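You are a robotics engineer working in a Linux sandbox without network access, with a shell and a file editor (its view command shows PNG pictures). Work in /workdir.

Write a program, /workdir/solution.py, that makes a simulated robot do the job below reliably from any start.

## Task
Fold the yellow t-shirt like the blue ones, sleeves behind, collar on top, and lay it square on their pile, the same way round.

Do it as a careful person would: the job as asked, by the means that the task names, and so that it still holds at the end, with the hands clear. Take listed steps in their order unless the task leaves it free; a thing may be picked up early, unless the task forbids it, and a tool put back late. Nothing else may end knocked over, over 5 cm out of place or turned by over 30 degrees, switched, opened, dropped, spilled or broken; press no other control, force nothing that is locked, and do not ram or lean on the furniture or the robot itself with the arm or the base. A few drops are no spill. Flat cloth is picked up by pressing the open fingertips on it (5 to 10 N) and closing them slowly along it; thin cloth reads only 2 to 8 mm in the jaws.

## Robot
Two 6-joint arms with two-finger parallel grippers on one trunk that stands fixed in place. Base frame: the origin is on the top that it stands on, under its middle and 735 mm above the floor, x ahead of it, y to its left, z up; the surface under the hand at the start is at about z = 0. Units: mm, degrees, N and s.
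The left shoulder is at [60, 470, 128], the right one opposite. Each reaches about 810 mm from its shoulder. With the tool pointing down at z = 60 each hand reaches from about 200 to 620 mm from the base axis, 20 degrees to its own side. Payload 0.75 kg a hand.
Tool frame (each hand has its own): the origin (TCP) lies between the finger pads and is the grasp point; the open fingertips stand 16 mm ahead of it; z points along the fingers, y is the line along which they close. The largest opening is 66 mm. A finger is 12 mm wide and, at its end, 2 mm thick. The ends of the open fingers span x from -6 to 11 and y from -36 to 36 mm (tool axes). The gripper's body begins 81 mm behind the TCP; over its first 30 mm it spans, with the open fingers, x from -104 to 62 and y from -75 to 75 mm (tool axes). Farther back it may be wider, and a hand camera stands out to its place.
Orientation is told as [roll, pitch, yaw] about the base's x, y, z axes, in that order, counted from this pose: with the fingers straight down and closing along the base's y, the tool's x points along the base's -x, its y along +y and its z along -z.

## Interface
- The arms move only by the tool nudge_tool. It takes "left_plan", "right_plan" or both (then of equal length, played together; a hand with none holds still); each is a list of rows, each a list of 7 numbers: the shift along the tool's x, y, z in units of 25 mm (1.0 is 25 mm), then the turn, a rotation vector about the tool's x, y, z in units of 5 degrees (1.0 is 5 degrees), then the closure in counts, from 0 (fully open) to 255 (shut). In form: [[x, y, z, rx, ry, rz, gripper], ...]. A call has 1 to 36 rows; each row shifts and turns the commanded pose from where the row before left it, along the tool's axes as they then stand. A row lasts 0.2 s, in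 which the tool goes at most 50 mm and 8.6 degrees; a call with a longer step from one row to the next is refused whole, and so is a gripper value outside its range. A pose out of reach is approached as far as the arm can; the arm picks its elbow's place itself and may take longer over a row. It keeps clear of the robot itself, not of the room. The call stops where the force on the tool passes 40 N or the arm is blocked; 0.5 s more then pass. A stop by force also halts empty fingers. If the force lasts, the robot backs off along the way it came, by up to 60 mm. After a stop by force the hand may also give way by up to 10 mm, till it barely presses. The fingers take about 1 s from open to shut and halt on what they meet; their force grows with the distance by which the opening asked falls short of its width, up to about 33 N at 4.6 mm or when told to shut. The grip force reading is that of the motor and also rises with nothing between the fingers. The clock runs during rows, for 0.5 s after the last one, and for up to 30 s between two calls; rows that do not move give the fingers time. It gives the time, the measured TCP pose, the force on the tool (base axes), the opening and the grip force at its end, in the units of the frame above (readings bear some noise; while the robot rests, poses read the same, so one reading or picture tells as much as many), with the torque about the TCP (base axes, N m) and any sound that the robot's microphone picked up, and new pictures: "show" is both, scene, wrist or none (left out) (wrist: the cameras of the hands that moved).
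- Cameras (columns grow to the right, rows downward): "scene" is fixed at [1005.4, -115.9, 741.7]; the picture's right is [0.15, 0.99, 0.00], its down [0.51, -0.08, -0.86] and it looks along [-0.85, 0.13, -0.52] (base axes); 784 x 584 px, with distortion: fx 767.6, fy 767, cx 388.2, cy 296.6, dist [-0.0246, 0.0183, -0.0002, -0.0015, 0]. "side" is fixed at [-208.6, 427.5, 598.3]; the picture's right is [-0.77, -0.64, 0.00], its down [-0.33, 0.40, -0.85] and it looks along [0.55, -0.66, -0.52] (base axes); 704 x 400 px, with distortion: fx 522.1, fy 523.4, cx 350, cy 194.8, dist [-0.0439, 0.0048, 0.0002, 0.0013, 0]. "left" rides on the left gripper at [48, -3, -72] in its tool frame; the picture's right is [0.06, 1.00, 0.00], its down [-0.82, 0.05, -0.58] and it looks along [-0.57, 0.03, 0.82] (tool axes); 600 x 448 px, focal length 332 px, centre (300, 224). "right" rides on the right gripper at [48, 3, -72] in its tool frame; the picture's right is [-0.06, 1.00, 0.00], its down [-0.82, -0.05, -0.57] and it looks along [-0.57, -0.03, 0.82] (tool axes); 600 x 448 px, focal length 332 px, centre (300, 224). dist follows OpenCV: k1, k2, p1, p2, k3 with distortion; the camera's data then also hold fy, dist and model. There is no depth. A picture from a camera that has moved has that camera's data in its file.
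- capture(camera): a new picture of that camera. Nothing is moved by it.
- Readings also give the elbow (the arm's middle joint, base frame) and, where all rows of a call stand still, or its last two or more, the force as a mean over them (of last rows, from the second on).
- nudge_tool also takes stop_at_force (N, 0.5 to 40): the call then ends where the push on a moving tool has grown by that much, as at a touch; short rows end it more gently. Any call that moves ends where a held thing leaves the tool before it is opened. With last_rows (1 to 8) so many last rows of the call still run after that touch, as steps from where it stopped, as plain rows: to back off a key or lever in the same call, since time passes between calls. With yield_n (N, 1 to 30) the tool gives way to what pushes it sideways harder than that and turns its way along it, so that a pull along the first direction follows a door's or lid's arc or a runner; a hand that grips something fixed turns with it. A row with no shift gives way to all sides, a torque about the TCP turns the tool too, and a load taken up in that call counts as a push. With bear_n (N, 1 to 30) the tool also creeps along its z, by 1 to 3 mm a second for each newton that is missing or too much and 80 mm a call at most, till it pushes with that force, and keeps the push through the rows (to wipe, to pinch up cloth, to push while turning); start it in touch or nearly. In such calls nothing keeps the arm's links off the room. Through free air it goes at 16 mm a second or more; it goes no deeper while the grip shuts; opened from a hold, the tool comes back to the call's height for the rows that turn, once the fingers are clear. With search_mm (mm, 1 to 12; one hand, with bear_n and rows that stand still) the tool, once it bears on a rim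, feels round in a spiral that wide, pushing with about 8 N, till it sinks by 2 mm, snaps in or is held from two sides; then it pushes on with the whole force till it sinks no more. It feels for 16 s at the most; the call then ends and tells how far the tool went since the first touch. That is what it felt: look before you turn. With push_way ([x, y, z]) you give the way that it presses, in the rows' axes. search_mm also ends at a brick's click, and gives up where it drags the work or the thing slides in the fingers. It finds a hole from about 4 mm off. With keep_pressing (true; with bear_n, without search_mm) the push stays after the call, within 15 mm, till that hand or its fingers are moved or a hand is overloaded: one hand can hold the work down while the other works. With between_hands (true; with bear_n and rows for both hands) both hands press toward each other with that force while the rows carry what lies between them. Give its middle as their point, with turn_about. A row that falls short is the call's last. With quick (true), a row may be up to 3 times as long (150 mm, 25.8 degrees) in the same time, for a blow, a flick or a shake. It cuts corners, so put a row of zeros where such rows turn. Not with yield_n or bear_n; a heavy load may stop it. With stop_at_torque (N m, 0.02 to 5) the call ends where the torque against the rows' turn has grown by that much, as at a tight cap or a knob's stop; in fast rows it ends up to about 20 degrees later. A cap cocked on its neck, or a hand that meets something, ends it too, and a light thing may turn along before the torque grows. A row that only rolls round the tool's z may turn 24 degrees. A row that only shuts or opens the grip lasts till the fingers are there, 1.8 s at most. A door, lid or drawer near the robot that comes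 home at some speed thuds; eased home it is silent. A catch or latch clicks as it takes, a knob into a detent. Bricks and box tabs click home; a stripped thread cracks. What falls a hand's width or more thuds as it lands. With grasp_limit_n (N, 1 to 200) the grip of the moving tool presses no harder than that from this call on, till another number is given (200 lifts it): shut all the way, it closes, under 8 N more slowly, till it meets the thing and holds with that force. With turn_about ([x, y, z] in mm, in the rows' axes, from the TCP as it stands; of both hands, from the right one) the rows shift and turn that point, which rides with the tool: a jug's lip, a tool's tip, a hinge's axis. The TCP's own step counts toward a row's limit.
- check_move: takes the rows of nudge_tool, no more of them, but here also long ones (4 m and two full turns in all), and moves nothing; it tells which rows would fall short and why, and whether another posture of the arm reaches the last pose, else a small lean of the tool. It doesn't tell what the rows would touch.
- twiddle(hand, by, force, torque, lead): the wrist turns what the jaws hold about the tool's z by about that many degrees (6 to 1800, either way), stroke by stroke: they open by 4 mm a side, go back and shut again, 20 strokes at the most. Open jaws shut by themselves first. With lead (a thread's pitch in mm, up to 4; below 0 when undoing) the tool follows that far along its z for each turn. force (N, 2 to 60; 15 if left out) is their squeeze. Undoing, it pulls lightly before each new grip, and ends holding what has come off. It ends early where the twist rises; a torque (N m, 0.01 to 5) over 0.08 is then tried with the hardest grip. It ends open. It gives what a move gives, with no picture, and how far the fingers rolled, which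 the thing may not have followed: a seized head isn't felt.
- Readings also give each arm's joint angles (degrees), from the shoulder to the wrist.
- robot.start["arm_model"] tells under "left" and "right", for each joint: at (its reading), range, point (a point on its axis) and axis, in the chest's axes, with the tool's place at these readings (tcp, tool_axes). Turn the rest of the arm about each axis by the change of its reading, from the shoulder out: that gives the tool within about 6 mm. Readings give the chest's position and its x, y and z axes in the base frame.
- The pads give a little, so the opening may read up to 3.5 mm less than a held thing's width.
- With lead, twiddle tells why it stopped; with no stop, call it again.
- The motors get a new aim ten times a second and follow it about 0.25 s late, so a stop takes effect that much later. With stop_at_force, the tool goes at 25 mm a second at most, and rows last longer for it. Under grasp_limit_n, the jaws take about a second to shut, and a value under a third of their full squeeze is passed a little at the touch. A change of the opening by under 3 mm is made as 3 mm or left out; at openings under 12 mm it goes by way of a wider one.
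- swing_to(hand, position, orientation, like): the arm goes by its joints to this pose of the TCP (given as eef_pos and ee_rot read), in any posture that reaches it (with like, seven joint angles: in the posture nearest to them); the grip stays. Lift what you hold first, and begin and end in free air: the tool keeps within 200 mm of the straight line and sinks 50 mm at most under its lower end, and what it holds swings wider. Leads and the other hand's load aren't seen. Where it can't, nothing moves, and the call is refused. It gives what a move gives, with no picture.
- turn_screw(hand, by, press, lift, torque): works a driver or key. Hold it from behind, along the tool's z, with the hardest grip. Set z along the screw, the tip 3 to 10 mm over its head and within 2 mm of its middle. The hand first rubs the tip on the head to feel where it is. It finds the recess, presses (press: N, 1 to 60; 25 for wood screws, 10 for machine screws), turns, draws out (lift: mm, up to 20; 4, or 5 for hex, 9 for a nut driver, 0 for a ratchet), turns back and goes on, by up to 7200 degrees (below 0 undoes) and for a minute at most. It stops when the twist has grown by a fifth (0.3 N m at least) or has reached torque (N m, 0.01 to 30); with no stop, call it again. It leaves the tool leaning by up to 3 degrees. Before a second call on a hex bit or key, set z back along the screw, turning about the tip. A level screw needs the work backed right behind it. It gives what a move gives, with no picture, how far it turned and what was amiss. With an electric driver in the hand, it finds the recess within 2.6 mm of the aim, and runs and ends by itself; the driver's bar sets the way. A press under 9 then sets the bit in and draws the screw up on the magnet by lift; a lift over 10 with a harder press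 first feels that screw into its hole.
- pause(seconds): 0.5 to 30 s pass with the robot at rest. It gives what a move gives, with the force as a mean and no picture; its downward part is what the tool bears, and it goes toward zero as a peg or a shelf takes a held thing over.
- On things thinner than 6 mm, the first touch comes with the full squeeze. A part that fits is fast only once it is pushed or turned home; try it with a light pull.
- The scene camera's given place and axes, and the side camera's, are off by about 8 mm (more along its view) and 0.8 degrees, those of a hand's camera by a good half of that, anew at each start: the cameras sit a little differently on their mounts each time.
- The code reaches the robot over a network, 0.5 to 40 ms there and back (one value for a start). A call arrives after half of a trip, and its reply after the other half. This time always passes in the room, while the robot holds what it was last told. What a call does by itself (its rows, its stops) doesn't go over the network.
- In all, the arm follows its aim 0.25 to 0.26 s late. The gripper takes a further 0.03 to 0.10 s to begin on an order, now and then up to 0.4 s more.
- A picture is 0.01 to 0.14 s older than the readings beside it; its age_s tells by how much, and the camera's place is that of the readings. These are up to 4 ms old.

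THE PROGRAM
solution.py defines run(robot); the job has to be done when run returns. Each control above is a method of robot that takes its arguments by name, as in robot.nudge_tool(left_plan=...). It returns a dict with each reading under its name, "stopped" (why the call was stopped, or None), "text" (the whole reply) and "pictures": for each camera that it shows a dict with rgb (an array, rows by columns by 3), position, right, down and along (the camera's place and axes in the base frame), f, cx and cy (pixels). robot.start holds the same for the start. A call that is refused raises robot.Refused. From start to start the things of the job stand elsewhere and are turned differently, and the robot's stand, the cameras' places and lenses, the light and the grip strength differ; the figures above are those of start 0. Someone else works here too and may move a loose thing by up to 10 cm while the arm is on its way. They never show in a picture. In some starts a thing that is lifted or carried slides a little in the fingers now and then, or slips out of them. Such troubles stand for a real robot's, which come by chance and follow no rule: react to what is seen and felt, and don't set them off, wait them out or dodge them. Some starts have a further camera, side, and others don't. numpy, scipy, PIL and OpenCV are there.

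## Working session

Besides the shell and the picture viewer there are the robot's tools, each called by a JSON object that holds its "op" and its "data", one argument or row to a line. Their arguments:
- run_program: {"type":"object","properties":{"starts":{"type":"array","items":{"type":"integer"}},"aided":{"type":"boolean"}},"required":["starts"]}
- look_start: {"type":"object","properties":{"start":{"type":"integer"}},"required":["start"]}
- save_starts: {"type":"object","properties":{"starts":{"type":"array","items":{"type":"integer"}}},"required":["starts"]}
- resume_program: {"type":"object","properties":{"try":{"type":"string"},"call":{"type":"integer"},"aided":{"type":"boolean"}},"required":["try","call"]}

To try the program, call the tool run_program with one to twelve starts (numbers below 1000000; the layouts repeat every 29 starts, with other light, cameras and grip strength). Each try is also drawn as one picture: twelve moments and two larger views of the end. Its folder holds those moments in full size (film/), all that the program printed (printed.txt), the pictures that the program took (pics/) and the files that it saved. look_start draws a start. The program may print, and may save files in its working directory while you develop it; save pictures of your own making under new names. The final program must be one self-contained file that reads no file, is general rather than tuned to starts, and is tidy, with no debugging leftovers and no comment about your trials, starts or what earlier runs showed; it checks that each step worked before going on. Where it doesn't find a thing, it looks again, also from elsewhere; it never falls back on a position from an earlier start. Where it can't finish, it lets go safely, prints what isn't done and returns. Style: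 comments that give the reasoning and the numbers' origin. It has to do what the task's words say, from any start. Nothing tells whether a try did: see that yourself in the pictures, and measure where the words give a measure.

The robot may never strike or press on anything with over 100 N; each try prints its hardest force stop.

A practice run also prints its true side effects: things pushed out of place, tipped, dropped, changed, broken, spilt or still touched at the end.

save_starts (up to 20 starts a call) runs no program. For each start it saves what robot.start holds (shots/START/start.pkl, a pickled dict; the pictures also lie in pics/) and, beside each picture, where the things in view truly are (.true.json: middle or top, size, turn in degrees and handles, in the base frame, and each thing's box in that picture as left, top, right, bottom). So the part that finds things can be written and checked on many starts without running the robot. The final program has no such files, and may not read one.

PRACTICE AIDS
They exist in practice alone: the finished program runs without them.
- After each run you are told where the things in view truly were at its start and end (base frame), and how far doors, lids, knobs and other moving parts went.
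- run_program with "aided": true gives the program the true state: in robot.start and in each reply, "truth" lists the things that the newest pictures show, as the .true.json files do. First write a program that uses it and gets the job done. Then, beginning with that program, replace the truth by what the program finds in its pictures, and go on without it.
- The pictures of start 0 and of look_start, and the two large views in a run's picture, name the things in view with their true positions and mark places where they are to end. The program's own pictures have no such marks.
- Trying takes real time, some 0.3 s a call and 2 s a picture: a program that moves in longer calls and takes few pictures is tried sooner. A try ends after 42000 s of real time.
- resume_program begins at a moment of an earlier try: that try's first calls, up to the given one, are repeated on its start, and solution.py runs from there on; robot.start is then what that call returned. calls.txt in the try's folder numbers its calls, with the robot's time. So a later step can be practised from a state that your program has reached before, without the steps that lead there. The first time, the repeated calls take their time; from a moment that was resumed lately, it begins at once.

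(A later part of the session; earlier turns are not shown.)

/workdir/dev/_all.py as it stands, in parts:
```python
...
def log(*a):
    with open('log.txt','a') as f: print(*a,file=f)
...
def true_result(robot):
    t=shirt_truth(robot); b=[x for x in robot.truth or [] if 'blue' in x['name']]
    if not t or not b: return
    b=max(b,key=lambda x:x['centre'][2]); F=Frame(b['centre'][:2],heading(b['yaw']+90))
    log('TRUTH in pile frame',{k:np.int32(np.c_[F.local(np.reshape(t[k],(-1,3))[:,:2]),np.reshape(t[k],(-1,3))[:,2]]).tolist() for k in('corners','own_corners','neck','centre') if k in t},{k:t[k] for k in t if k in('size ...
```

```bash
cd /workdir && for d in runs/031_*; do echo -n "${d#*start} "; grep "TRUTH in" $d/log.txt | tail -1 | sed 's/TRUTH in pile frame//'; done; python3 dev/b.py 031 150 164 165 166 167 169 171 173 177 186 192 1026
```

```text
1026  {'corners': [[-75, 108, 45], [-80, -129, 68], [83, -121, 70], [57, 102, 52]], 'own_corners': [[-81, 39, 45], [71, 41, 57], [-23, 18, 52], [14, 21, 53]], 'neck': [[-19, 106, 43]], 'centre': [[-5, -28, 56]]} {'top_z': 82.0, 'lies_open': 0.3}
150  {'corners': [[-86, -111, 50], [76, -122, 58], [79, 88, 43], [-115, 73, 14]], 'own_corners': [[-115, 73, 14], [64, 49, 47], [-12, -10, 51], [79, -5, 67]], 'neck': [[25, 87, 43]], 'centre': [[3, -27, 55]]} {'top_z': 84.0, 'lies_open': 0.28}
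164  {'corners': [[-90, 78, 49], [-79, -128, 67], [100, -117, 63], [83, 86, 51]], 'own_corners': [[-53, 30, 46], [51, 53, 52], [-37, 2, 58], [5, 20, 48]], 'neck': [[-13, 96, 43]], 'centre': [[0, -30, 56]]} {'top_z': 83.0, 'lies_open': 0.3}
165  {'corners': [[-78, -112, 66], [80, -119, 73], [65, 119, 48], [-75, 93, 47]], 'own_corners': [[-52, 50, 51], [94, 50, 49], [-17, 52, 60], [51, 18, 47]], 'neck': [[13, 106, 43]], 'centre': [[7, -19, 55]]} {'top_z': 83.0, 'lies_open': 0.29}
166  {'corners': [[-90, 84, 50], [-80, -105, 75], [73, -121, 65], [81, 84, 52]], 'own_corners': [[-68, 39, 47], [30, 28, 58], [-27, 22, 68], [29, 5, 53]], 'neck': [[-12, 101, 43]], 'centre': [[-6, -24, 57]]} {'top_z': 86.0, 'lies_open': 0.27}
167  {'corners': [[-95, -108, 54], [82, -117, 66], [85, 97, 50], [-89, 82, 58]], 'own_corners': [[-57, 60, 57], [63, 60, 52], [5, 39, 48], [-32, 25, 48]], 'neck': [[-2, 100, 43]], 'centre': [[-3, -16, 55]]} {'top_z': 77.0, 'lies_open': 0.29}
169  {'corners': [[-79, 91, 51], [-70, -114, 64], [88, -111, 74], [88, 84, 51]], 'own_corners': [[-72, 71, 44], [47, 56, 43], [-44, 24, 65], [30, 23, 54]], 'neck': [[3, 106, 43]], 'centre': [[0, -20, 56]]} {'top_z': 82.0, 'lies_open': 0.28}
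171  {'corners': [[-105, 50, 36], [-81, -119, 68], [74, -126, 61], [96, 87, 60]], 'own_corners': [[-96, 59, 55], [122, 45, 10], [22, 40, 52], [-15, 7, 52]], 'neck': [[20, 93, 48]], 'centre': [[8, -27, 53]]} {'top_z': 81.0, 'lies_open': 0.31}
173  {'corners': [[-84, 85, 51], [-82, -103, 69], [85, -114, 60], [86, 93, 50]], 'own_corners': [[-48, 46, 43], [43, 34, 51], [-24, 26, 55], [28, 33, 48]], 'neck': [[1, 108, 43]], 'centre': [[2, -21, 57]]} {'top_z': 84.0, 'lies_open': 0.29}
177  {'corners': [[-74, 104, 48], [-69, -109, 71], [86, -103, 62], [84, 104, 43]], 'own_corners': [[-75, 54, 50], [44, 69, 46], [33, 38, 59], [1, 11, 46]], 'neck': [[4, 109, 43]], 'centre': [[2, -11, 56]]} {'top_z': 82.0, 'lies_open': 0.28}
186  {'corners': [[-52, 111, 46], [-72, -120, 65], [78, -121, 68], [54, 121, 53]], 'own_corners': [[-38, 36, 43], [61, 30, 51], [-43, 16, 63], [37, 24, 54]], 'neck': [[1, 109, 44]], 'centre': [[0, -25, 59]]} {'top_z': 94.0, 'lies_open': 0.27}
192  {'corners': [[-84, -98, 59], [73, -116, 75], [96, 93, 39], [-66, 106, 47]], 'own_corners': [[-57, 66, 43], [22, 53, 49], [7, 18, 62], [7, -5, 55]], 'neck': [[11, 104, 43]], 'centre': [[-1, -17, 57]]} {'top_z': 88.0, 'lies_open': 0.27}
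== 150 | 1o^ m107 tips w442 | 2o^ m31 hem w314 | 3o m6 hem w314 | 4o m6 | 5S 239x404 | 6S 157x413 | 7H 171x197 push felt41/2 | 8P^ [197x211 col1.50 size1.55 edge1.08 out1.59 sq1.34] b28/-1 [200x210 col1.27 size1.41 edge0.89 out1.28 sq1.21 smooth0.95] b21/1 [195x209 col1.50 size1.23 edge0.89 out1.28 sq1.19] b21/-1 [194x206 col1.41 size1.20 edge0.86 out1.24 sq1.20] b13/-1 [196x207 col1.45 size1.18 edge0.87 out1.25 sq1.04] !collar not in middle min80
== 164 | 1o^ m108 tips w435 | 2o^ m31 hem w307 | 3o m5 | 4S 229x425 | 5S 162x427 | 6H 177x208 push push push felt37/2 | 7P^ [188x224 out0.84] b17/-1 [187x225 ] b8/1 [187x225 ] min69
== 165 | 1o^ m109 tips w430 | 2o^ m30 hem w308 | 3o m5 | 4S 232x417 | 5S 161x423 | 6H 176x203 push felt38/2 | 7P^ [191x222 size1.15 out1.21] b20/1 [187x225 size0.95 out1.20] b18/-1 [186x224 ] b13/1 [182x226 ] b11/1 [182x227 ] min72
== 166 | 1o^ m107 tips w436 | 2o^ m32 hem w298 | 3o m7 | 4S 226x418 | 5S 161x416 | 6S 157x417 | 7H 168x201 push felt38/2 | 8P^ [174x219 out1.19 smooth0.89] b20/-1 [171x219 out1.26 smooth0.96] b9/-1 [173x219 out1.13 smooth0.90] b-1/-1 !something sticks out min68
== 167 | 1o^ m109 tips w433 | 2o^ m31 hem w302 | 3o m3 | 4S 225x424 | 5S 168x428 | 6S 160x429 | 7H 169x198 felt39/2 | 8P^ [184x223 out0.97] b23/1 [181x223 ] b8/-1 min72
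== 169 | 1o^ m105 tips w435 | 2o^ m30 hem w312 | 3o m5 | 4S 224x426 | 5S 167x429 | 6S 159x429 | 7H 168x205 push felt39/2 | 8P^ [181x226 smooth1.22] b8/-1 [179x225 smooth1.13] b5/1 !not smooth min75
== 171 | 1o^ m105 tips w430 | 2o^ m35 hem w302 | 3o m5 | 4S 218x423 | 5S 155x424 | 6S 153x421 | 7H 166x204 push felt40/2 | 8P^ [211x219 size1.54 edge1.11 out1.66 smooth1.52] b28/1 [209x216 size1.59 edge1.18 out1.76 sq0.83 smooth1.51] b23/1 [209x217 size1.62 edge1.19 out1.79 sq0.82 smooth1.51] b17/1 [202x217 col1.18 size1.52 edge1.10 out1.63 sq0.98 smooth1.49] b12/1 [203x218 col1.14 size1.59 edge1.17 out1.74 sq0.92 smooth1.52] !something sticks out min78
== 173 | 1o^ m106 tips w406 | 2o^ m31 hem w303 | 3o m8 | 4S 211x415 | 5S 160x415 | 6S 155x418 | 7H 167x210 push felt41/2 | 8P^ [175x232 ] b9/-1 [174x232 ] min72
== 177 | 1o^ m105 tips w474 | 2o^ m30 hem w314 | 3o m5 | 4S 227x418 | 5S 153x420 | 6S 152x426 | 7H 162x202 push felt40/2 | 8P^ [173x226 out1.47 smooth0.83] b21/-1 [170x227 ] b8/-1 [170x227 ] min72
== 186 | 1o^ m110 tips w442 | 2o^ m33 hem w310 | 3o m9 | 4S 214x418 | 5S 150x424 | 6H 164x211 push felt42/2 | 7P^ [162x236 col0.89 size0.94 out0.95] b11/1 [158x237 size1.10 out0.95] b7/1 !not of pile's size min73
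== 192 | 1o^ m110 tips w428 | 2o^ m31 hem w302 | 3o m3 | 4S 225x410 | 5S 147x419 | 6H 159x199 push felt43/2 | 7P^ [170x222 ] b12/1 [171x221 ] min71
== 1026 | 1o^ m109 tips w441 | 2o^ m30 hem w310 | 3o m5 | 4S 234x424 | 5S 158x421 | 6H 175x205 push push felt40/2 | 7P^ [183x234 size1.00 out0.94 sq0.85] b20/-1 [181x235 size1.03 out1.06] b10/1 [182x235 size1.03 out0.98] b6/-1 !not of pile's size min69
```

```bash
cd /workdir && python3 dev/tri.py 480 4 031
```

```text
(no output)
```

View /workdir/view/a.jpg

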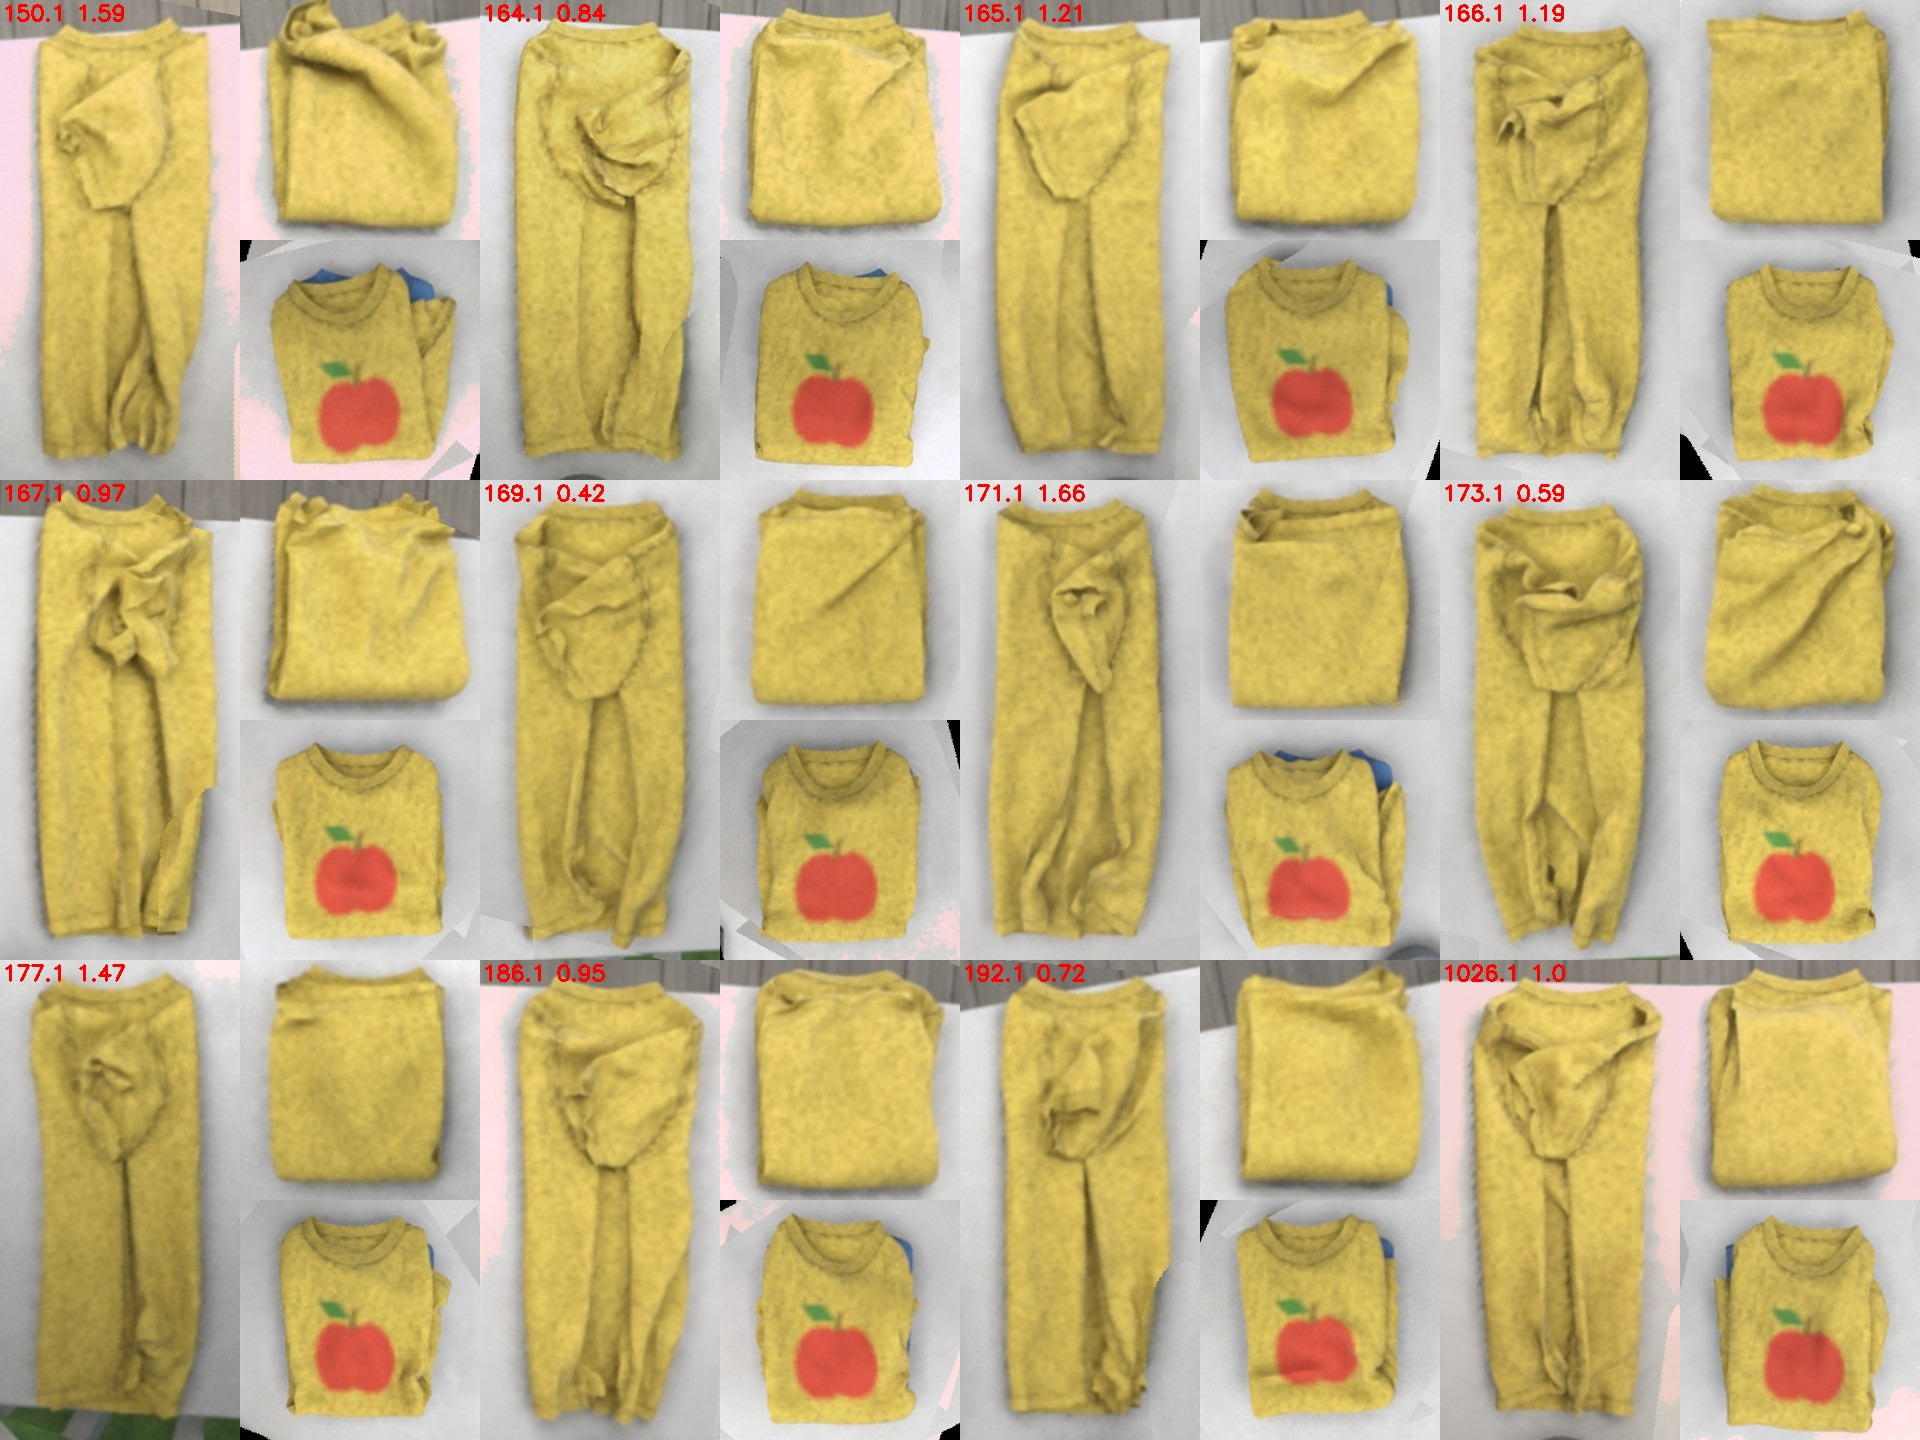

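```bash
cd /workdir && cat src/a_arm.py
```

```text
import contextlib
import itertools
import time

import cv2
import numpy as np
from scipy import ndimage
from scipy.optimize import least_squares
from scipy.spatial.transform import Rotation

HANDS = ("left", "right")
SIDE = {"left": 1, "right": -1}
OTHER = {"left": "right", "right": "left"}
UP = np.array([0.0, 0.0, 1.0])


# ---------------------------------------------------------------- geometry

def unit(v):
    v = np.asarray(v, float)
    return v / max(np.linalg.norm(v), 1e-9)


def heading(degrees):
    return np.array([np.cos(np.radians(degrees)), np.sin(np.radians(degrees))])


def bearing(v):
    return np.degrees(np.arctan2(v[1], v[0]))


def across(v):
    """The level vector a quarter turn to the left of v."""
    return np.array([-v[1], v[0]])


def at(xy, z=0.0):
    return np.array([xy[0], xy[1], z], float)


def turn(axis, degrees):
    """Rotation matrices about an axis."""
    x, y, z = unit(axis)
    k = np.array([[0, -z, y], [z, 0, -x], [-y, x, 0]])
    a = np.radians(degrees)[..., None, None]
    return np.eye(3) + np.sin(a) * k + (1 - np.cos(a)) * (k @ k)


def turn_between(a, b):
    """Rotation vector (degrees, in a's axes) that takes the frame a to b."""
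    return Rotation.from_matrix(a.T @ b).as_rotvec(degrees=True)


def blend(a, b, t):
    """The frame that lies the fraction t of the way from a to b."""
    return a @ Rotation.from_rotvec(turn_between(a, b) * t, degrees=True).as_matrix()


# -------------------------------------------------------------- kinematics
# Link lengths and joint ranges are those of robot.start["arm_model"].

UPPER_ARM, FOREARM, WRIST_TO_TCP = 306.0, 300.0, 199.7
UPPER_ARM_CRANK = 11.22       # degrees that the elbow stands ahead of the upright at reading 0
TIP = 16.0                    # fingertips ahead of the TCP
X, Y, Z = np.eye(3)
FINGERS_DOWN = np.diag([-1.0, 1.0, -1.0])


def shoulder(hand):
    return np.array([60.0, 470.0 * SIDE[hand], 128.0])


def chain(hand, q):
    """Elbow, wrist, TCP and tool axes at the six joint angles q (or at many of them)."""
    s, q = SIDE[hand], np.moveaxis(q, -1, 0)
    swing = turn(Z, -s * q[0])
    fore = swing @ turn(Y, q[1] + q[2] - 90)
    elbow = shoulder(hand) + UPPER_ARM * (swing @ turn(Y, q[1] + UPPER_ARM_CRANK))[..., 2]
    wrist = elbow + FOREARM * fore[..., 0]
    g = fore @ turn(X, -s * q[3]) @ turn(Y, q[4]) @ turn(X, -s * q[5])
    return elbow, wrist, wrist + WRIST_TO_TCP * g[..., 0], g[..., ::-1] * [-1, 1, 1]


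def forward(hand, q):
    return chain(hand, q)[2:]


def inverse(hand, p, axes):
    """Joint angles for tool poses, elbow up and wrist bent downward. A pose beyond the
    arm's length gives an elbow angle under its range, by a degree for each mm."""
    s = SIDE[hand]
    w = np.moveaxis(p - WRIST_TO_TCP * axes[..., 2] - shoulder(hand), -1, 0)
    out, dist = np.hypot(w[0], w[1]), np.linalg.norm(w, axis=0)
    cosine = (UPPER_ARM ** 2 + dist ** 2 - FOREARM ** 2) / (2 * UPPER_ARM * dist)
    upper = np.arctan2(w[2], out) + np.arccos(np.clip(cosine, -1, 1))
    fore = np.degrees(np.arctan2(w[2] - UPPER_ARM * np.sin(upper), out - UPPER_ARM * np.cos(upper)))
    q1 = 90 - np.degrees(upper) - UPPER_ARM_CRANK
    q2 = 90 - q1 - fore - np.maximum(0.0, dist - UPPER_ARM - FOREARM)
    g = turn(Y, fore) @ turn(Z, -bearing(w)) @ (axes[..., ::-1] * [1, 1, -1])
    roll, bend, spin = np.degrees([np.arctan2(g[..., 1, 0], -g[..., 2, 0]), np.arccos(np.clip(g[..., 0, 0], -1, 1)),
                                   np.arctan2(g[..., 0, 1], g[..., 0, 2])])
    return np.stack([-s * bearing(w), q1, q2, -s * roll, bend, -s * spin], -1)


# The joint ranges that are used: the elbow to 22 degrees (10 mm short of straight), the
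# forearm's roll to 110 (beyond, the hand is upside down), the wrist's bend down to 12
# (where its two rolls line up).
USABLE_RANGE = np.array([[-175, 175], [-104, 70], [22, 178], [-110, 110], [12, 126], [-175, 175]])


def slack(q):
    """Degrees to the nearest end of a joint's usable range."""
    return np.minimum(q - USABLE_RANGE[:, 0], USABLE_RANGE[:, 1] - q).min(-1)


# The hand as balls in the tool frame (x, y, z, radius): fingers, the rail that they run
# on (75 mm to each side), the motor (to x = -104), the camera and the wrist.
HAND_BALLS = np.array([[0, 0, -5, 22], [0, 22, -45, 24], [0, -22, -45, 24], [0, 50, -98, 28],
                       [0, -50, -98, 28], [0, 0, -105, 40], [-68, 0, -105, 38], [52, 0, -85, 32],
                       [0, 0, -155, 42], [0, 0, -200, 45]], float)


def arm_balls(hand, q):
    """Balls (x, y, z, radius) that cover the moving arm: the hand's first, the upper arm's five last."""
    elbow, wrist, p, axes = chain(hand, q)
    centres = [p + axes @ ball[:3] for ball in HAND_BALLS]
    centres += [wrist + (elbow - wrist) * t for t in np.linspace(0.17, 1, 6)]
    centres += [elbow + (shoulder(hand) - elbow) * t for t in np.linspace(0.2, 1, 5)]
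    centres = np.stack(centres, -2)
    radii = np.r_[HAND_BALLS[:, 3], [42] * 6, [45] * 5]
    return np.concatenate([centres, np.broadcast_to(radii[:, None], centres.shape[:-1] + (1,))], -1)


def gap(a, b):
    """Least distance of each set of balls in a from the one set b."""
    squares = (a[..., :3] ** 2).sum(-1)[..., None] + (b[:, :3] ** 2).sum(-1) - 2 * a[..., :3] @ b[:, :3].T
    return (np.sqrt(np.abs(squares)) - a[..., 3:] - b[:, 3]).min((-1, -2))


# The trunk is a pole on a round foot; each arm stands on a plate.
POLE_FOOT, ARM_PLATE = 45.0, 110.0
POLE_BALLS = np.array([[0, 0, 20, 60]] + [[0, 0, z, 42] for z in range(60, 700, 35)] + [[20, 0, 740, 70]], float)
BASE_BALLS = np.array([[x, y, z, r] for y in (470, -470)
                       for x, z, r in ((60, -30, 158), (60, 110, 85), (-50, 60, 100))], float)
FIXED_BALLS = np.vstack([POLE_BALLS, BASE_BALLS])

# A hand camera's place and its axes (right, down, along) in the tool frame.
CAMERA_PLACE = {hand: np.array([48.0, -3.0 * SIDE[hand], -72.0]) for hand in HANDS}
CAMERA_AXES = {hand: Rotation.from_matrix(np.transpose(
    [[0.06 * s, 1, 0], [-0.82, 0.05 * s, -0.575], [-0.57, 0.03 * s, 0.82]])).as_matrix() for hand, s in SIDE.items()}


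def camera_pose(hand, place, target, top):
    """The tool pose that puts the camera at a place, looking at a target, with the
    picture's top toward the compass bearing top."""
    along = unit(np.subtract(target, place))
    down = -unit(at(heading(top)) - along * (at(heading(top)) @ along))
    axes = np.c_[np.cross(down, along), down, along] @ CAMERA_AXES[hand].T
    return place - axes @ CAMERA_PLACE[hand], axes


class Trouble(Exception):
    """A step did not work out; the caller lets go and looks again."""


class Arms:
    """Moves the hands by their true poses: the readings plus each joint's zero error."""

    def __init__(self, robot):
        self.robot = robot
        self.state = robot.start
        self.zero_error = {hand: np.zeros(6) for hand in HANDS}
        self.mount_error = {hand: np.zeros(6) for hand in HANDS}
        self.closure = {hand: 0 for hand in HANDS}

    def read_pose(self, hand):
        axes = Rotation.from_euler("xyz", self.state[hand + "_ee_rot"], degrees=True).as_matrix()
        return np.array(self.state[hand + "_eef_pos"], float), axes @ FINGERS_DOWN

    def joints(self, hand):
        return inverse(hand, *self.read_pose(hand)) + self.zero_error[hand]

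    def pose(self, hand):
        return forward(hand, self.joints(hand))

    def width(self, hand):
        return self.state[hand + "_width"]

    def rows(self, hand, path, closure):
        """Rows that lead along a path of true joint angles. They start from the measured
        pose, so that sag and friction never add up from one call to the next."""
        p, axes = self.read_pose(hand)
        rows = []
        for q, count in zip(path, np.broadcast_to(closure, len(path))):
            new_p, new_axes = forward(hand, q - self.zero_error[hand])
            step = np.r_[axes.T @ (new_p - p) / 25, turn_between(axes, new_axes) / 5]
            rows.append([float(v) for v in step] + [int(count)])
            p, axes = new_p, new_axes
        return rows

    def call(self, rows, **options):
        """Plays rows, 36 to a call. Tells whether they all ran."""
        for first in range(0, len(next(iter(rows.values()))), 36):
            plans = {hand + "_plan": plan[first:first + 36] for hand, plan in rows.items()}
            self.state = self.robot.nudge_tool(**plans, **options)
            for hand in rows:
                self.closure[hand] = plans[hand + "_plan"][-1][6]
            if self.state["stopped"] or "out of reach" in self.state["text"]:
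                return False
        return True

    def met_something(self):
        """Whether the last call ended on a force or a blocked arm."""
        return any(word in (self.state["stopped"] or "") for word in ("force", "block"))

    def play(self, paths, closure=None, step=45.0, **options):
        """Moves hands together through lists of joint angles. Rows are put in between
        where a step would be longer than step mm or than a row's 8.6 degrees."""
        paths = {hand: [self.joints(hand)] + list(path) for hand, path in paths.items()}
        fine = {hand: [] for hand in paths}
        for i in range(len(next(iter(paths.values()))) - 1):
            for parts in itertools.count(1):
                legs = {hand: np.linspace(path[i], path[i + 1], parts + 1) for hand, path in paths.items()}
                poses = [[forward(hand, q - self.zero_error[hand]) for q in leg] for hand, leg in legs.items()]
                if all(np.linalg.norm(b[0] - a[0]) <= step and np.linalg.norm(turn_between(a[1], b[1])) <= 8.0
                       for leg in poses for a, b in zip(leg, leg[1:])):
                    break
            for hand, leg in legs.items():
                fine[hand].extend(leg[1:])
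        closure = closure or {}
        return self.call({hand: self.rows(hand, path, closure.get(hand, self.closure[hand]))
                          for hand, path in fine.items()}, **options)

    def line(self, goals, step=40.0, **options):
        """Moves hands together on straight lines to tool poses."""
        now = {hand: self.pose(hand) for hand in goals}
        parts = int(max(max(np.linalg.norm(p - now[hand][0]) / step,
                            np.linalg.norm(turn_between(now[hand][1], axes)) / 7.5)
                        for hand, (p, axes) in goals.items())) + 1
        return self.play({hand: [inverse(hand, now[hand][0] + (p - now[hand][0]) * t, blend(now[hand][1], axes, t))
                                 for t in np.linspace(0, 1, parts + 1)[1:]]
                          for hand, (p, axes) in goals.items()}, **options)

    def still(self, closures, count=1, **options):
        """Rows that stand still and only set the fingers."""
        return self.call({hand: [[0.0] * 6 + [int(c)] for c in np.broadcast_to(closure, count)]
                          for hand, closure in closures.items()}, **options)

    def shoot(self, hand):
        return View(self, hand, self.robot.capture(camera=hand)["pictures"][hand])


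class View:
    """One picture of a hand camera, with the joint angles at which it was taken."""

    def __init__(self, arms, hand, picture):
        self.hand, self.rgb, self.f = hand, np.asarray(picture["rgb"]), picture["f"]
        self.centre = np.array([picture["cx"], picture["cy"]]) - 0.5
        self.read = {h: inverse(h, *arms.read_pose(h)) for h in HANDS}
        p, axes = forward(hand, self.read[hand])
        given = Rotation.from_matrix(np.transpose([picture[k] for k in ("right", "down", "along")])).as_matrix()
        self.mount = axes.T @ (picture["position"] - p), axes.T @ given
        self.locate(arms.zero_error[hand], arms.mount_error[hand])

    def locate(self, zero_error, mount_error):
        p, axes = forward(self.hand, self.read[self.hand] + zero_error)
        self.place = p + axes @ (self.mount[0] + mount_error[:3])
        self.axes = axes @ self.mount[1] @ Rotation.from_rotvec(mount_error[3:], degrees=True).as_matrix()

    def pixels(self, points):
        local = (points - self.place) @ self.axes
        return local[..., :2] / np.maximum(local[..., 2:], 1.0) * self.f + self.centre

    def rays(self, pixels):
        """Unit rays in the camera's own axes."""
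        rays = np.c_[(pixels - self.centre) / self.f, np.ones(len(pixels))]
        return rays / np.linalg.norm(rays, axis=1, keepdims=True)


# ------------------------------------------------------------- calibration

def match_views(views):
    """SIFT matches between all pairs of views: the two views' numbers and the two rays."""
    sift = cv2.SIFT_create(1500, contrastThreshold=0.012)
    found = []
    for view in views:
        # The arms move from view to view, so nothing on them or at their outline may count.
        allowed = cv2.erode(view.clear.astype(np.uint8), np.ones((11, 11), np.uint8))
        points, looks = sift.detectAndCompute(cv2.cvtColor(view.rgb, cv2.COLOR_RGB2GRAY), allowed)
        found.append(None if len(points) < 10 else
                     (view.rays(np.array([k.pt for k in points])), np.sqrt(looks / looks.sum(1, keepdims=True))))
    matches = []
    for i, j in itertools.combinations([i for i, f in enumerate(found) if f], 2):
        alike = found[i][1] @ found[j][1].T
        best = alike.argmax(1)
        second, first = np.sqrt(np.maximum(2 - 2 * np.partition(alike, -2, axis=1)[:, -2:], 0)).T
        good = np.flatnonzero((first < 0.75 * second) & (alike.argmax(0)[best] == np.arange(len(best))))
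        # At most 60 a pair, so that two nearly equal views do not outvote the rest.
        good = good[np.argsort((first / (second + 1e-9))[good])[:60]]
        matches += [(i, j, found[i][0][k], found[j][0][best[k]]) for k in good]
    return [np.array(column) for column in zip(*matches)]


def calibrate(arms, views):
    """Finds the joints' zero errors and the cameras' mounting errors: with the right ones,
    the two rays to a thing seen in two views meet. Returns the share of matches that do."""
    first, second, rays_a, rays_b = match_views(views)

    def misses(x):
        for view in views:
            view.locate(*x.reshape(2, 2, 6)[HANDS.index(view.hand)])
        places, axes = np.array([v.place for v in views]), np.array([v.axes for v in views])
        a, b = np.einsum("nij,nj->ni", axes[first], rays_a), np.einsum("nij,nj->ni", axes[second], rays_b)
        base = places[second] - places[first]
        na, nb = np.cross(base, a), np.cross(base, b)
        return views[0].f * (na * b).sum(1) / np.sqrt((na ** 2).sum(1) + (nb ** 2).sum(1) + 1e-6)

    # Expected sizes: the tool is said to be off by some mm and 2 to 6 degrees, which leaves
    # little to the big joints; a camera's mount by some 4 mm and half a degree.
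    spread = np.tile([1.0, 0.6, 0.6, 2, 2, 2, 3, 3, 3, 0.4, 0.4, 0.4], 2)
    x = np.zeros(24)
    for tolerance in np.repeat([20, 8, 3, 1.5], 4):      # pixels; false matches drop out as it narrows
        miss = misses(x)
        slope = np.stack([(misses(x + 1e-3 * e) - miss) / 1e-3 for e in np.eye(24)], 1)
        # Matches of one view share its joints' play, so they count as if good to 3 pixels only.
        weighted = slope.T / (1 + (miss / tolerance) ** 2) ** 2 / 3.0 ** 2
        x -= np.linalg.solve(weighted @ slope + np.diag(spread ** -2.0), weighted @ miss + x / spread ** 2)
    for hand, (zero_error, mount_error) in zip(HANDS, x.reshape(2, 2, 6)):
        arms.zero_error[hand], arms.mount_error[hand] = zero_error, mount_error
    return np.mean(np.abs(misses(x)) < 1.5)
```

```bash
cd /workdir && cat src/b_see.py src/c_move.py
```

```text
# ------------------------------------------------------------------ seeing
# Everything is read from a top view of the table that is put together from hand pictures.

CELL = 2.0                                   # mm a cell of the top view
MAP_X, MAP_Y = np.arange(-220, 780, CELL), np.arange(-780, 780, CELL)
MAP_POINTS = np.stack(np.broadcast_arrays(MAP_X[:, None], MAP_Y[None, :]), -1)


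def cells(xy):
    """(column, row) in the top view, as OpenCV counts them."""
    xy = np.asarray(xy, float)
    return np.stack([xy[..., 1] - MAP_Y[0], xy[..., 0] - MAP_X[0]], -1) / CELL


def places(cell):
    cell = np.asarray(cell, float)
    return np.stack([cell[..., 1] * CELL + MAP_X[0], cell[..., 0] * CELL + MAP_Y[0]], -1)


def sample(grid, xy):
    """The top view's values at places on the table."""
    c = np.rint(cells(xy)).astype(int)
    return grid[np.clip(c[..., 1], 0, grid.shape[0] - 1), np.clip(c[..., 0], 0, grid.shape[1] - 1)]


def disc(radius):
    size = 2 * int(radius) + 1
    return cv2.getStructuringElement(cv2.MORPH_ELLIPSE, (size, size))


def largest_patch(mask):
    count, labels, stats, _ = cv2.connectedComponentsWithStats(mask.astype(np.uint8))
    return labels == 1 + np.argmax(stats[1:, cv2.CC_STAT_AREA]) if count > 1 else np.zeros(mask.shape, bool)


def own_fingers(views):
    """The pixels that a camera's own open fingers hide: those that stay dark in all views."""
    light = np.percentile([v.rgb.max(2) for v in views], 85, axis=0)
    dark = cv2.morphologyEx((light < 0.55 * np.median(light[:100])).astype(np.uint8), cv2.MORPH_OPEN, disc(3))
    mask = np.zeros_like(dark)
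    middle = dark.shape[1] // 2
    for half in (np.s_[:, :middle], np.s_[:, middle:]):
        finger = np.zeros_like(dark)
        finger[half] = largest_patch(dark[half])
        if finger.any():
            cv2.fillConvexPoly(mask, cv2.convexHull(cv2.findNonZero(finger)), 1)
    return cv2.dilate(mask, disc(5)) > 0


def mark_clear(arms, view, fingers):
    """Notes on the view which pixels no part of the robot can hide."""
    other = OTHER[view.hand]
    hidden = fingers.astype(np.uint8)
    for *centre, radius in arm_balls(other, view.read[other] + arms.zero_error[other]):
        depth = (centre - view.place) @ view.axes[:, 2]
        distance = np.linalg.norm(centre - view.place)
        if depth > 0.4 * distance:       # else it is far outside the picture
            cv2.circle(hidden, tuple(np.int32(view.pixels(np.array(centre)))),
                       int((radius + 12) * view.f * distance / depth ** 2), 1, -1)
    view.clear = hidden == 0


def mark_colours(view):
    """Notes on the view its colours as shares of the table's white, which takes out the
    colour cast, and which pixels show what. In such shares of red, green and blue the
    shirt is 1 : 0.88 : 0.44, its print 1 : 0.41 : 0.32 and the pile 0.5 : 0.73 : 1."""
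    rgb = cv2.GaussianBlur(view.rgb.astype(np.float32), (0, 0), 0.6)
    low, high = rgb.min(2), rgb.max(2)
    pale = view.clear & (low > 0.6 * high)
    pale &= low >= np.percentile(low[pale], 50) if pale.any() else False
    view.colour = rgb / (np.median(rgb[pale], axis=0) if pale.any() else np.float32(200))
    # In a bright picture the shirt's red is cut off first; its green tells what it would have been.
    view.colour[..., 0] = np.maximum(view.colour[..., 0], view.colour[..., 1] / 0.88 * (rgb[..., 0] > 248))
    r, g, b = np.moveaxis(view.colour, -1, 0) + 0.02
    view.printed = (r > 1.6 * g) & (r > 0.25)
    warm = view.printed | (r > 0.97 * g) & (b < 0.72 * r) & (g > 1.25 * b) & (r > 0.12)
    # Other colours of the print and dark creases count where the shirt surrounds them.
    view.shirt = warm | ndimage.binary_fill_holes(warm) & ((b < 0.8 * g) | (b < 0.25))
    # Where the pile's blue is cut off, it still has more green than red.
    view.blue = (b > 1.35 * r) & (b > 1.12 * g) | (rgb[..., 2] > 245) & (g > 1.1 * r)
    view.cloth = view.shirt | view.blue


def project(view, image, height, points=MAP_POINTS):
    """An image of the view laid on the level plane at this height, and how well each cell
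    is seen: 0 where hidden, and the more, the nearer and the more from above."""
    points = np.dstack([points, np.full(points.shape[:2], height)])
    pixels = view.pixels(points).astype(np.float32)
    seen = cv2.remap(view.clear.astype(np.float32), pixels, None, cv2.INTER_LINEAR) > 0.99
    distance = np.linalg.norm(points - view.place, axis=2)
    quality = seen * (view.place[2] - height) / distance * (500.0 / distance) ** 2
    return cv2.remap(image.astype(np.float32), pixels, None, cv2.INTER_LINEAR), quality.astype(np.float32)


def top_view(views, height=2.0):
    """The colours of each cell from the view that sees it best, and whether any does."""
    colour = np.zeros(MAP_POINTS.shape[:2] + (3,), np.float32)
    best = np.zeros(MAP_POINTS.shape[:2], np.float32)
    for view in views:
        laid, quality = project(view, view.colour, height)
        colour[quality > best] = laid[quality > best]
        best = np.maximum(best, quality)
    return colour, best > 0


def footprint(views, kind, height, cover="cloth"):
    """The cells that the shirt or the blue pile fills at this height. One picture shows a tall thing
    stretched away from the camera, so a cell counts only if no view sees past it. cover: what may hide it."""
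    found = np.zeros(MAP_POINTS.shape[:2], bool)
    bare = found.copy()
    for view in views:
        laid, quality = project(view, np.dstack([getattr(view, kind), getattr(view, cover)]), height)
        found |= (quality > 0) & (laid[..., 0] > 0.5)
        bare |= (quality > 0) & (laid[..., 1] < 0.5)
    return largest_patch(cv2.morphologyEx(np.uint8(found & ~bare), cv2.MORPH_OPEN, disc(2)))


def area(mask):
    return mask.sum() * CELL ** 2


def signed_distance(mask):
    """Distance to a patch's edge, below zero inside it."""
    return (ndimage.distance_transform_edt(~mask) - ndimage.distance_transform_edt(mask)) * CELL


def rim(mask, spacing=3.0):
    """A patch's outline as evenly spaced places, counter-clockwise seen from above."""
    points = places(max(cv2.findContours(np.uint8(mask), cv2.RETR_EXTERNAL, cv2.CHAIN_APPROX_NONE)[0], key=len)[:, 0])
    points = ndimage.gaussian_filter1d(points, 1.0, axis=0, mode="wrap")
    ring = np.vstack([points, points[:1]])
    along = np.r_[0, np.cumsum(np.linalg.norm(np.diff(ring, axis=0), axis=1))]
    return np.stack([np.interp(np.arange(0, along[-1], spacing), along, ring[:, k]) for k in (0, 1)], 1)


class Frame:
    """A garment's own axes on the table: u across it, v toward its collar."""

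    def __init__(self, origin, forward):
        self.origin, self.v = np.asarray(origin, float), unit(forward)
        self.u = -across(self.v)

    def place(self, uv):
        return self.origin + np.asarray(uv, float) @ np.array([self.u, self.v])

    def local(self, xy):
        return (np.asarray(xy, float) - self.origin) @ np.array([self.u, self.v]).T

    def grid(self, width, length, spacing=CELL):
        """Places that cover a rectangle about the origin: rows along v, columns along u."""
        u, v = (np.arange(-size / 2, size / 2 + 1e-6, spacing) for size in (width, length))
        return self.place(np.stack(np.broadcast_arrays(u[None, :], v[:, None]), -1))


class Block:
    """A roughly rectangular patch: its frame (v near forward), the width and length of its core,
    and how far it reaches to -u, -v, +u and +v."""

    def __init__(self, mask, forward=None):
        outline, inner = rim(mask), MAP_POINTS[mask]
        # Four times their angle is the same for all edges of a rectangle; odd bits cancel out.
        edges = np.radians(bearing((np.roll(outline, -12, axis=0) - outline).T))
        angle = np.angle(np.exp(4j * edges).sum()) / 4
        for _ in range(3):
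            off = np.angle(np.exp(4j * (edges - angle))) / 4
            angle += np.average(off, weights=np.exp(-(off / 0.17) ** 2))
        ways = heading(np.degrees(angle) + np.arange(0, 360, 90)).T
        frame = Frame((0, 0), ways[np.argmax(np.std(inner @ ways.T, axis=0) if forward is None else ways @ forward)])
        core = []
        for along in frame.local(inner).T:
            # The core is where the patch is at least half as broad as it mostly is.
            counts, marks = np.histogram(along, np.arange(along.min() - 4, along.max() + 5, 1.0))
            counts = ndimage.gaussian_filter1d(counts.astype(float), 2.0)
            core.append(marks[np.flatnonzero(counts > np.percentile(counts, 70) / 2)[[0, -1]]] + 0.5)
        self.frame = Frame(frame.place(np.mean(core, axis=1)), frame.v)
        self.width, self.length = np.ptp(core, axis=1)
        self.outline = self.frame.local(outline)
        self.reach = np.r_[-self.outline.min(0), self.outline.max(0)]
        self.fill = area(mask) / np.ptp(self.outline, axis=0).prod()

    def lower_corners(self):
        return self.frame.place([self.outline[np.argmax(self.outline @ [side, -1.2])] for side in (-1, 1)])


def fine_detail(image):
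    """Light and dark lines some 3 to 8 cells wide, as shares of the brightness around them."""
    return cv2.GaussianBlur(image, (0, 0), 1.0) / (cv2.GaussianBlur(image, (0, 0), 4.0) + 0.02) - 1


def surface_height(views, points, heights):
    """The height at which the views, laid on these places, agree best on the weave and seams."""
    scores = []
    for height in heights:
        total, weight, own = 0.0, 0.0, 0.0
        for view in views:
            laid, quality = project(view, view.colour.sum(2), height, points)
            quality = cv2.erode(quality, disc(6))
            detail = np.tanh(fine_detail(laid) / 0.02) * quality
            total, own, weight = total + detail, own + detail ** 2, weight + quality
        scores.append((total ** 2 - own).sum() / ((weight ** 2).sum() + 1e-9))
    return heights[np.argmax(ndimage.gaussian_filter1d(scores, 1.0))]


class Pile:
    """The blue pile's top: its frame, width, length and height."""

    def __init__(self, views):
        self.height = 30.0
        top = self.find(views)
        self.height = surface_height(views, top.frame.grid(top.width - 45, top.length - 45), np.arange(22.0, 100, 3))
        top = self.find(views)
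        # The collar's rib and seams are the only lines on the top, so they tell its end.
        brightness = top_view(views, self.height)[0].sum(2)
        lines = fine_detail(sample(brightness, top.frame.grid(0.55 * top.width, top.length - 36))) ** 2
        third = len(lines) // 3
        self.frame = Frame(top.frame.origin, top.frame.v * np.sign(lines[-third:].mean() - lines[:third].mean()))
        # Below the top, the rounded edges bulge some 5 mm farther out.
        self.width, self.length = top.reach[:2] + top.reach[2:] + 10
        self.area = area(self.mask)
        self.top = self.height + 10       # where it bears a load, which is up to 10 mm higher than it looks

    def find(self, views, forward=None, kind="blue"):
        """Finds where it stands now, with its collar about toward forward."""
        mask = footprint(views, kind, self.height)
        if area(mask) < 100 ** 2:
            raise Trouble("the blue pile is not in view")
        top = Block(mask, forward)
        self.mask, self.frame = mask, top.frame
        return top

    def balls(self):
        tops = self.frame.grid(self.width - 50, self.length - 60, spacing=(self.width - 50) / 4).reshape(-1, 2)
        return np.c_[tops, np.full(len(tops), self.height - 22), np.full(len(tops), 28)]


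def table_limits(views):
    """The table's least and greatest x and y: where its pale top falls off along a whole line."""
    colour, seen = top_view(views, 0.0)
    cloth = (colour.max(2) > 0.4) & ((colour[..., 2] > 1.2 * colour[..., 0]) | (colour[..., 0] > 1.5 * colour[..., 2]))
    pale = np.where(cv2.dilate(np.uint8(cloth), disc(4)), np.nan, colour.min(2) * seen)
    limits = np.zeros((2, 2))
    # The robot stands on the table, so the edges lie beyond the pole's foot and the arms' plates.
    for axis, (strip, along, inner) in enumerate([(pale[:, np.abs(MAP_Y) < 300], MAP_X, (-40, 300)),
                                                  (pale[MAP_X > 200].T, MAP_Y, (-550, 550))]):
        for end, outward in enumerate((-1, 1)):
            drop = np.nansum(np.clip(outward * (strip[:-4] - strip[4:]), 0, 0.25), axis=1)
            limits[end, axis] = along[2 + np.argmax(drop * (outward * (along[2:-2] - inner[end]) > 0))]
    return limits


def free_room(xy):
    """How far places lie from the pole's foot and the arms' plates."""
    fixed = [((0, 0), POLE_FOOT)] + [(shoulder(hand)[:2], ARM_PLATE) for hand in HANDS]
    return np.min([np.linalg.norm(xy - np.array(centre), axis=-1) - radius for centre, radius in fixed], axis=0)


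class Table:
    """What the hands and the cloth have to keep clear of."""

    def __init__(self, limits, pile, pushing=False):
        self.limits, self.pile = limits, pile
        self.balls = FIXED_BALLS if pushing else np.vstack([FIXED_BALLS, pile.balls()])
        self.room = np.minimum(free_room(MAP_POINTS), signed_distance(pile.mask) - 6)

    def inside(self, xy):
        """How far places lie inside the table's edges."""
        return np.minimum(xy - self.limits[0], self.limits[1] - xy).min(-1)


# ------------------------------------------------------------------ moving

# Poses (joint angles, the same for both arms) that spread each joint widely while the
# camera keeps the middle of the table in view: that tells the zero errors apart.
CALIBRATION_POSES = np.array([
    [40, 15, 65, 15, 105, -30], [85, 5, 50, -50, 110, -115], [75, -50, 140, -30, 45, -65],
    [85, -30, 115, -50, 65, -60], [-30, -50, 140, 80, 110, 90], [-10, 5, 75, 75, 100, 120],
    [20, 15, 85, 60, 85, 125], [50, -30, 130, 35, 40, 100], [55, -35, 125, 50, 35, 125],
    [25, -60, 150, 65, 40, 140]], float)
# Poses from which the two cameras between them see the whole table past their fingers.
SURVEY_POSES = np.array([[69, -15, 77, -18, 83, -139], [50, -10, 77, -29, 97, -125]], float)
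# Out of the way: over the table's end, fingers 300 mm up.
REST_POSE = np.array([15, -20, 90, 0, 95, 0], float)


def clearance(joints, floor):
    """The least room that the arms have: to each other, the robot's fixed parts, and a
    level floor at this height."""
    balls = {hand: arm_balls(hand, q) for hand, q in joints.items()}
    room = [gap(*balls.values())] if len(balls) > 1 else []
    for b in balls.values():
        room += [gap(b[:-5], FIXED_BALLS), (b[:-5, 2] - b[:-5, 3]).min() - floor]
    return min(room)


def travel(arms, goals, floor=110.0, retries=3):
    """Takes empty hands to joint angles through free air and opens them: straight there if that is
    clear, else one after the other, else by way of the rest pose."""
    now = {hand: arms.joints(hand) for hand in HANDS}
    end = {**now, **goals}

    def resting(pose, hands):
        # The wrist may go on rolling toward its goal meanwhile.
        return {h: np.r_[REST_POSE[:5], (now[h][5] + end[h][5]) / 2] if h in hands else pose[h] for h in HANDS}

    routes = [[end]] + [[{**now, hand: end[hand]}, end] for hand in goals]
    routes += [[resting(now, goals), end]] + [[resting(now, HANDS), end]]
    routes += [[resting(now, HANDS), resting(end, [hand]), end] for hand in HANDS]

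    def room(route):
        return min(clearance({h: a[h] + (b[h] - a[h]) * t for h in HANDS}, floor)
                   for a, b in zip([now] + route, route) for t in np.linspace(0, 1, 9))

    enough = min(15.0, clearance(now, floor) - 3, clearance(end, floor) - 3)
    route = next((r for r in routes if room(r) >= enough), None) or max(routes, key=room)
    moving = [h for h in HANDS if arms.closure[h] or any(np.abs(pose[h] - now[h]).max() > 0.5 for pose in route)]
    if moving and not arms.play({h: [pose[h] for pose in route] for h in moving}, {h: 0 for h in moving}):
        # Close to its body the robot bends the rows to keep clear; from there the way is planned anew.
        if arms.met_something() or not retries:
            raise Trouble("an arm was stopped on its way")
        travel(arms, goals, floor, retries - 1)


class Eyes:
    """Takes the hand pictures."""

    def __init__(self, arms):
        self.arms = arms
        self.fingers = {}

    def mark(self, views):
        for hand in HANDS:
            if hand not in self.fingers:
                self.fingers[hand] = own_fingers([v for v in views if v.hand == hand])
        for view in views:
            mark_clear(self.arms, view, self.fingers[view.hand])
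            mark_colours(view)
        return views

    def tour(self, poses, cameras=HANDS):
        views = []
        for goals in poses:
            travel(self.arms, goals)
            views += [self.arms.shoot(hand) for hand in cameras]
        return self.mark(views)

    def tour_round(self):
        return self.tour([{hand: q for hand in HANDS} for q in CALIBRATION_POSES])

    def calibrate(self):
        views = self.tour_round()
        calibrate(self.arms, views)
        return views

    def survey(self):
        return self.tour([{hand: q for hand in HANDS} for q in SURVEY_POSES])

    def inspect(self, frame):
        """Three pictures of the pile from the nearer arm: from above its middle and above two opposite
        corners. Seen from straight above, an edge shows in its true place whatever its height."""
        hand = min(HANDS, key=lambda h: np.linalg.norm(frame.origin - shoulder(h)[:2]))

        def above(u, v):
            """The cheapest free pose with the camera over this place, and its cost."""
            options = []
            for shift, height, top in itertools.product(((0, 0), (80, 0), (-80, 0), (0, 80), (0, -80)), (450, 390),
                                                        range(0, 360, 20)):
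                # Aimed 70 mm beyond, the pile shows where the gap between the fingers is wide.
                q = inverse(hand, *camera_pose(hand, at(frame.place((u, v)) + shift, height),
                                               at(frame.origin + 70 * heading(top)), top))
                if slack(q) >= 5:
                    options.append((np.linalg.norm(shift) / 20 + (450 - height) / 60 + (abs(q[5]) + abs(q[3])) / 90,
                                    {hand: q, OTHER[hand]: REST_POSE}))
            options.sort(key=lambda option: option[0])
            return next((option for option in options if clearance(option[1], 130) > 20), (100.0, None))

        poses = min(([above(-u, -135), above(0, 0), above(u, 135)] for u in (-115, 115)),
                    key=lambda diagonal: sum(cost for cost, _ in diagonal))
        return self.tour([pose for _, pose in poses if pose], [hand])
```

```bash
cd /workdir && python3 - <<'EOF'
import glob,re
for run in ('025','026','027','028'):
  for d in sorted(glob.glob(f'runs/{run}_*')):
    L=open(d+'/log.txt').read()
    for part in L.split('\nFELT')[1:]:
        if 'bring_back' not in part: continue
        a,b=part.split('bring_back',1)
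        b=b.split('open_out')[0]
        fa=re.findall(r'FAULTS (.*)',a); fb=re.findall(r'FAULTS (.*)',b)
        if fa and fb:
            print(d[5:],len(fa)-1,'tucks',b.count('PUSHING_PLAN'),'pushes'); print('    ',fa[-1]); print('    ',fb[0])
EOF
```

```text
026_start92 1 tucks 3 pushes
     168 218 col0.35 pile0.00 size0.78 edge0.35 out0.65 sq0.35 smooth0.35
     172 221 col0.35 pile0.00 size0.62 edge0.19 out0.52 sq0.17 smooth0.37
027_start120 2 tucks 8 pushes
     177 202 col0.76 pile0.00 size0.61 edge0.82 out0.49 sq0.05 smooth0.64
     178 202 col0.30 pile0.55 size0.48 edge0.44 out0.49 sq0.29 smooth0.59
027_start127 2 tucks 3 pushes
     180 208 col0.36 pile0.00 size0.30 edge0.23 out0.48 sq0.38 smooth0.35
     181 207 col0.32 pile0.00 size0.35 edge0.26 out0.59 sq0.40 smooth0.35
027_start130 2 tucks 4 pushes
     177 230 col0.82 pile0.00 size0.43 edge0.34 out0.51 sq0.08 smooth0.60
     178 226 col0.77 pile0.00 size0.39 edge0.20 out0.50 sq0.12 smooth0.60
027_start138 2 tucks 1 pushes
     168 232 col0.28 pile0.00 size0.82 edge0.40 out0.67 sq0.13 smooth0.47
     170 231 col0.27 pile0.00 size0.74 edge0.45 out0.75 sq0.07 smooth0.47
028_start145 1 tucks 2 pushes
     181 215 col0.19 pile0.00 size0.28 edge0.40 out0.47 sq0.06 smooth0.54
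     183 216 col0.20 pile0.00 size0.20 edge0.21 out0.40 sq0.01 smooth0.41
028_start146 1 tucks 1 pushes
     183 217 col0.23 pile0.00 size0.34 edge0.40 out0.69 sq0.26 smooth0.46
     179 221 col0.27 pile0.00 size0.34 edge0.29 out0.86 sq0.28 smooth0.44
028_start147 3 tucks 2 pushes
     192 222 col0.41 pile0.00 size0.58 edge0.53 out0.68 sq0.13 smooth0.49
     194 222 col0.44 pile0.00 size0.71 edge0.44 out0.54 sq0.19 smooth0.48
028_start151 1 tucks 3 pushes
     175 227 col0.41 pile0.00 size0.49 edge0.62 out0.84 sq0.21 smooth0.48
     175 230 col0.46 pile0.00 size0.59 edge0.41 out0.57 sq0.14 smooth0.41
028_start153 0 tucks 3 pushes
     174 202 col0.05 pile0.00 size0.52 edge0.30 out0.48 sq0.44 smooth0.41
     174 209 col0.23 pile0.00 size0.52 edge0.23 out0.40 sq0.34 smooth0.42
028_start155 1 tucks 3 pushes
     192 214 col0.68 pile0.00 size0.60 edge0.35 out0.48 sq0.44 smooth0.55
     196 214 col0.73 pile0.00 size1.15 edge0.64 out0.95 sq0.79 smooth0.45
028_start158 0 tucks 1 pushes
     175 208 col0.32 pile0.06 size0.50 edge0.40 out0.53 sq0.20 smooth0.52
     174 210 col0.36 pile0.00 size0.54 edge0.22 out0.50 sq0.15 smooth0.56
```

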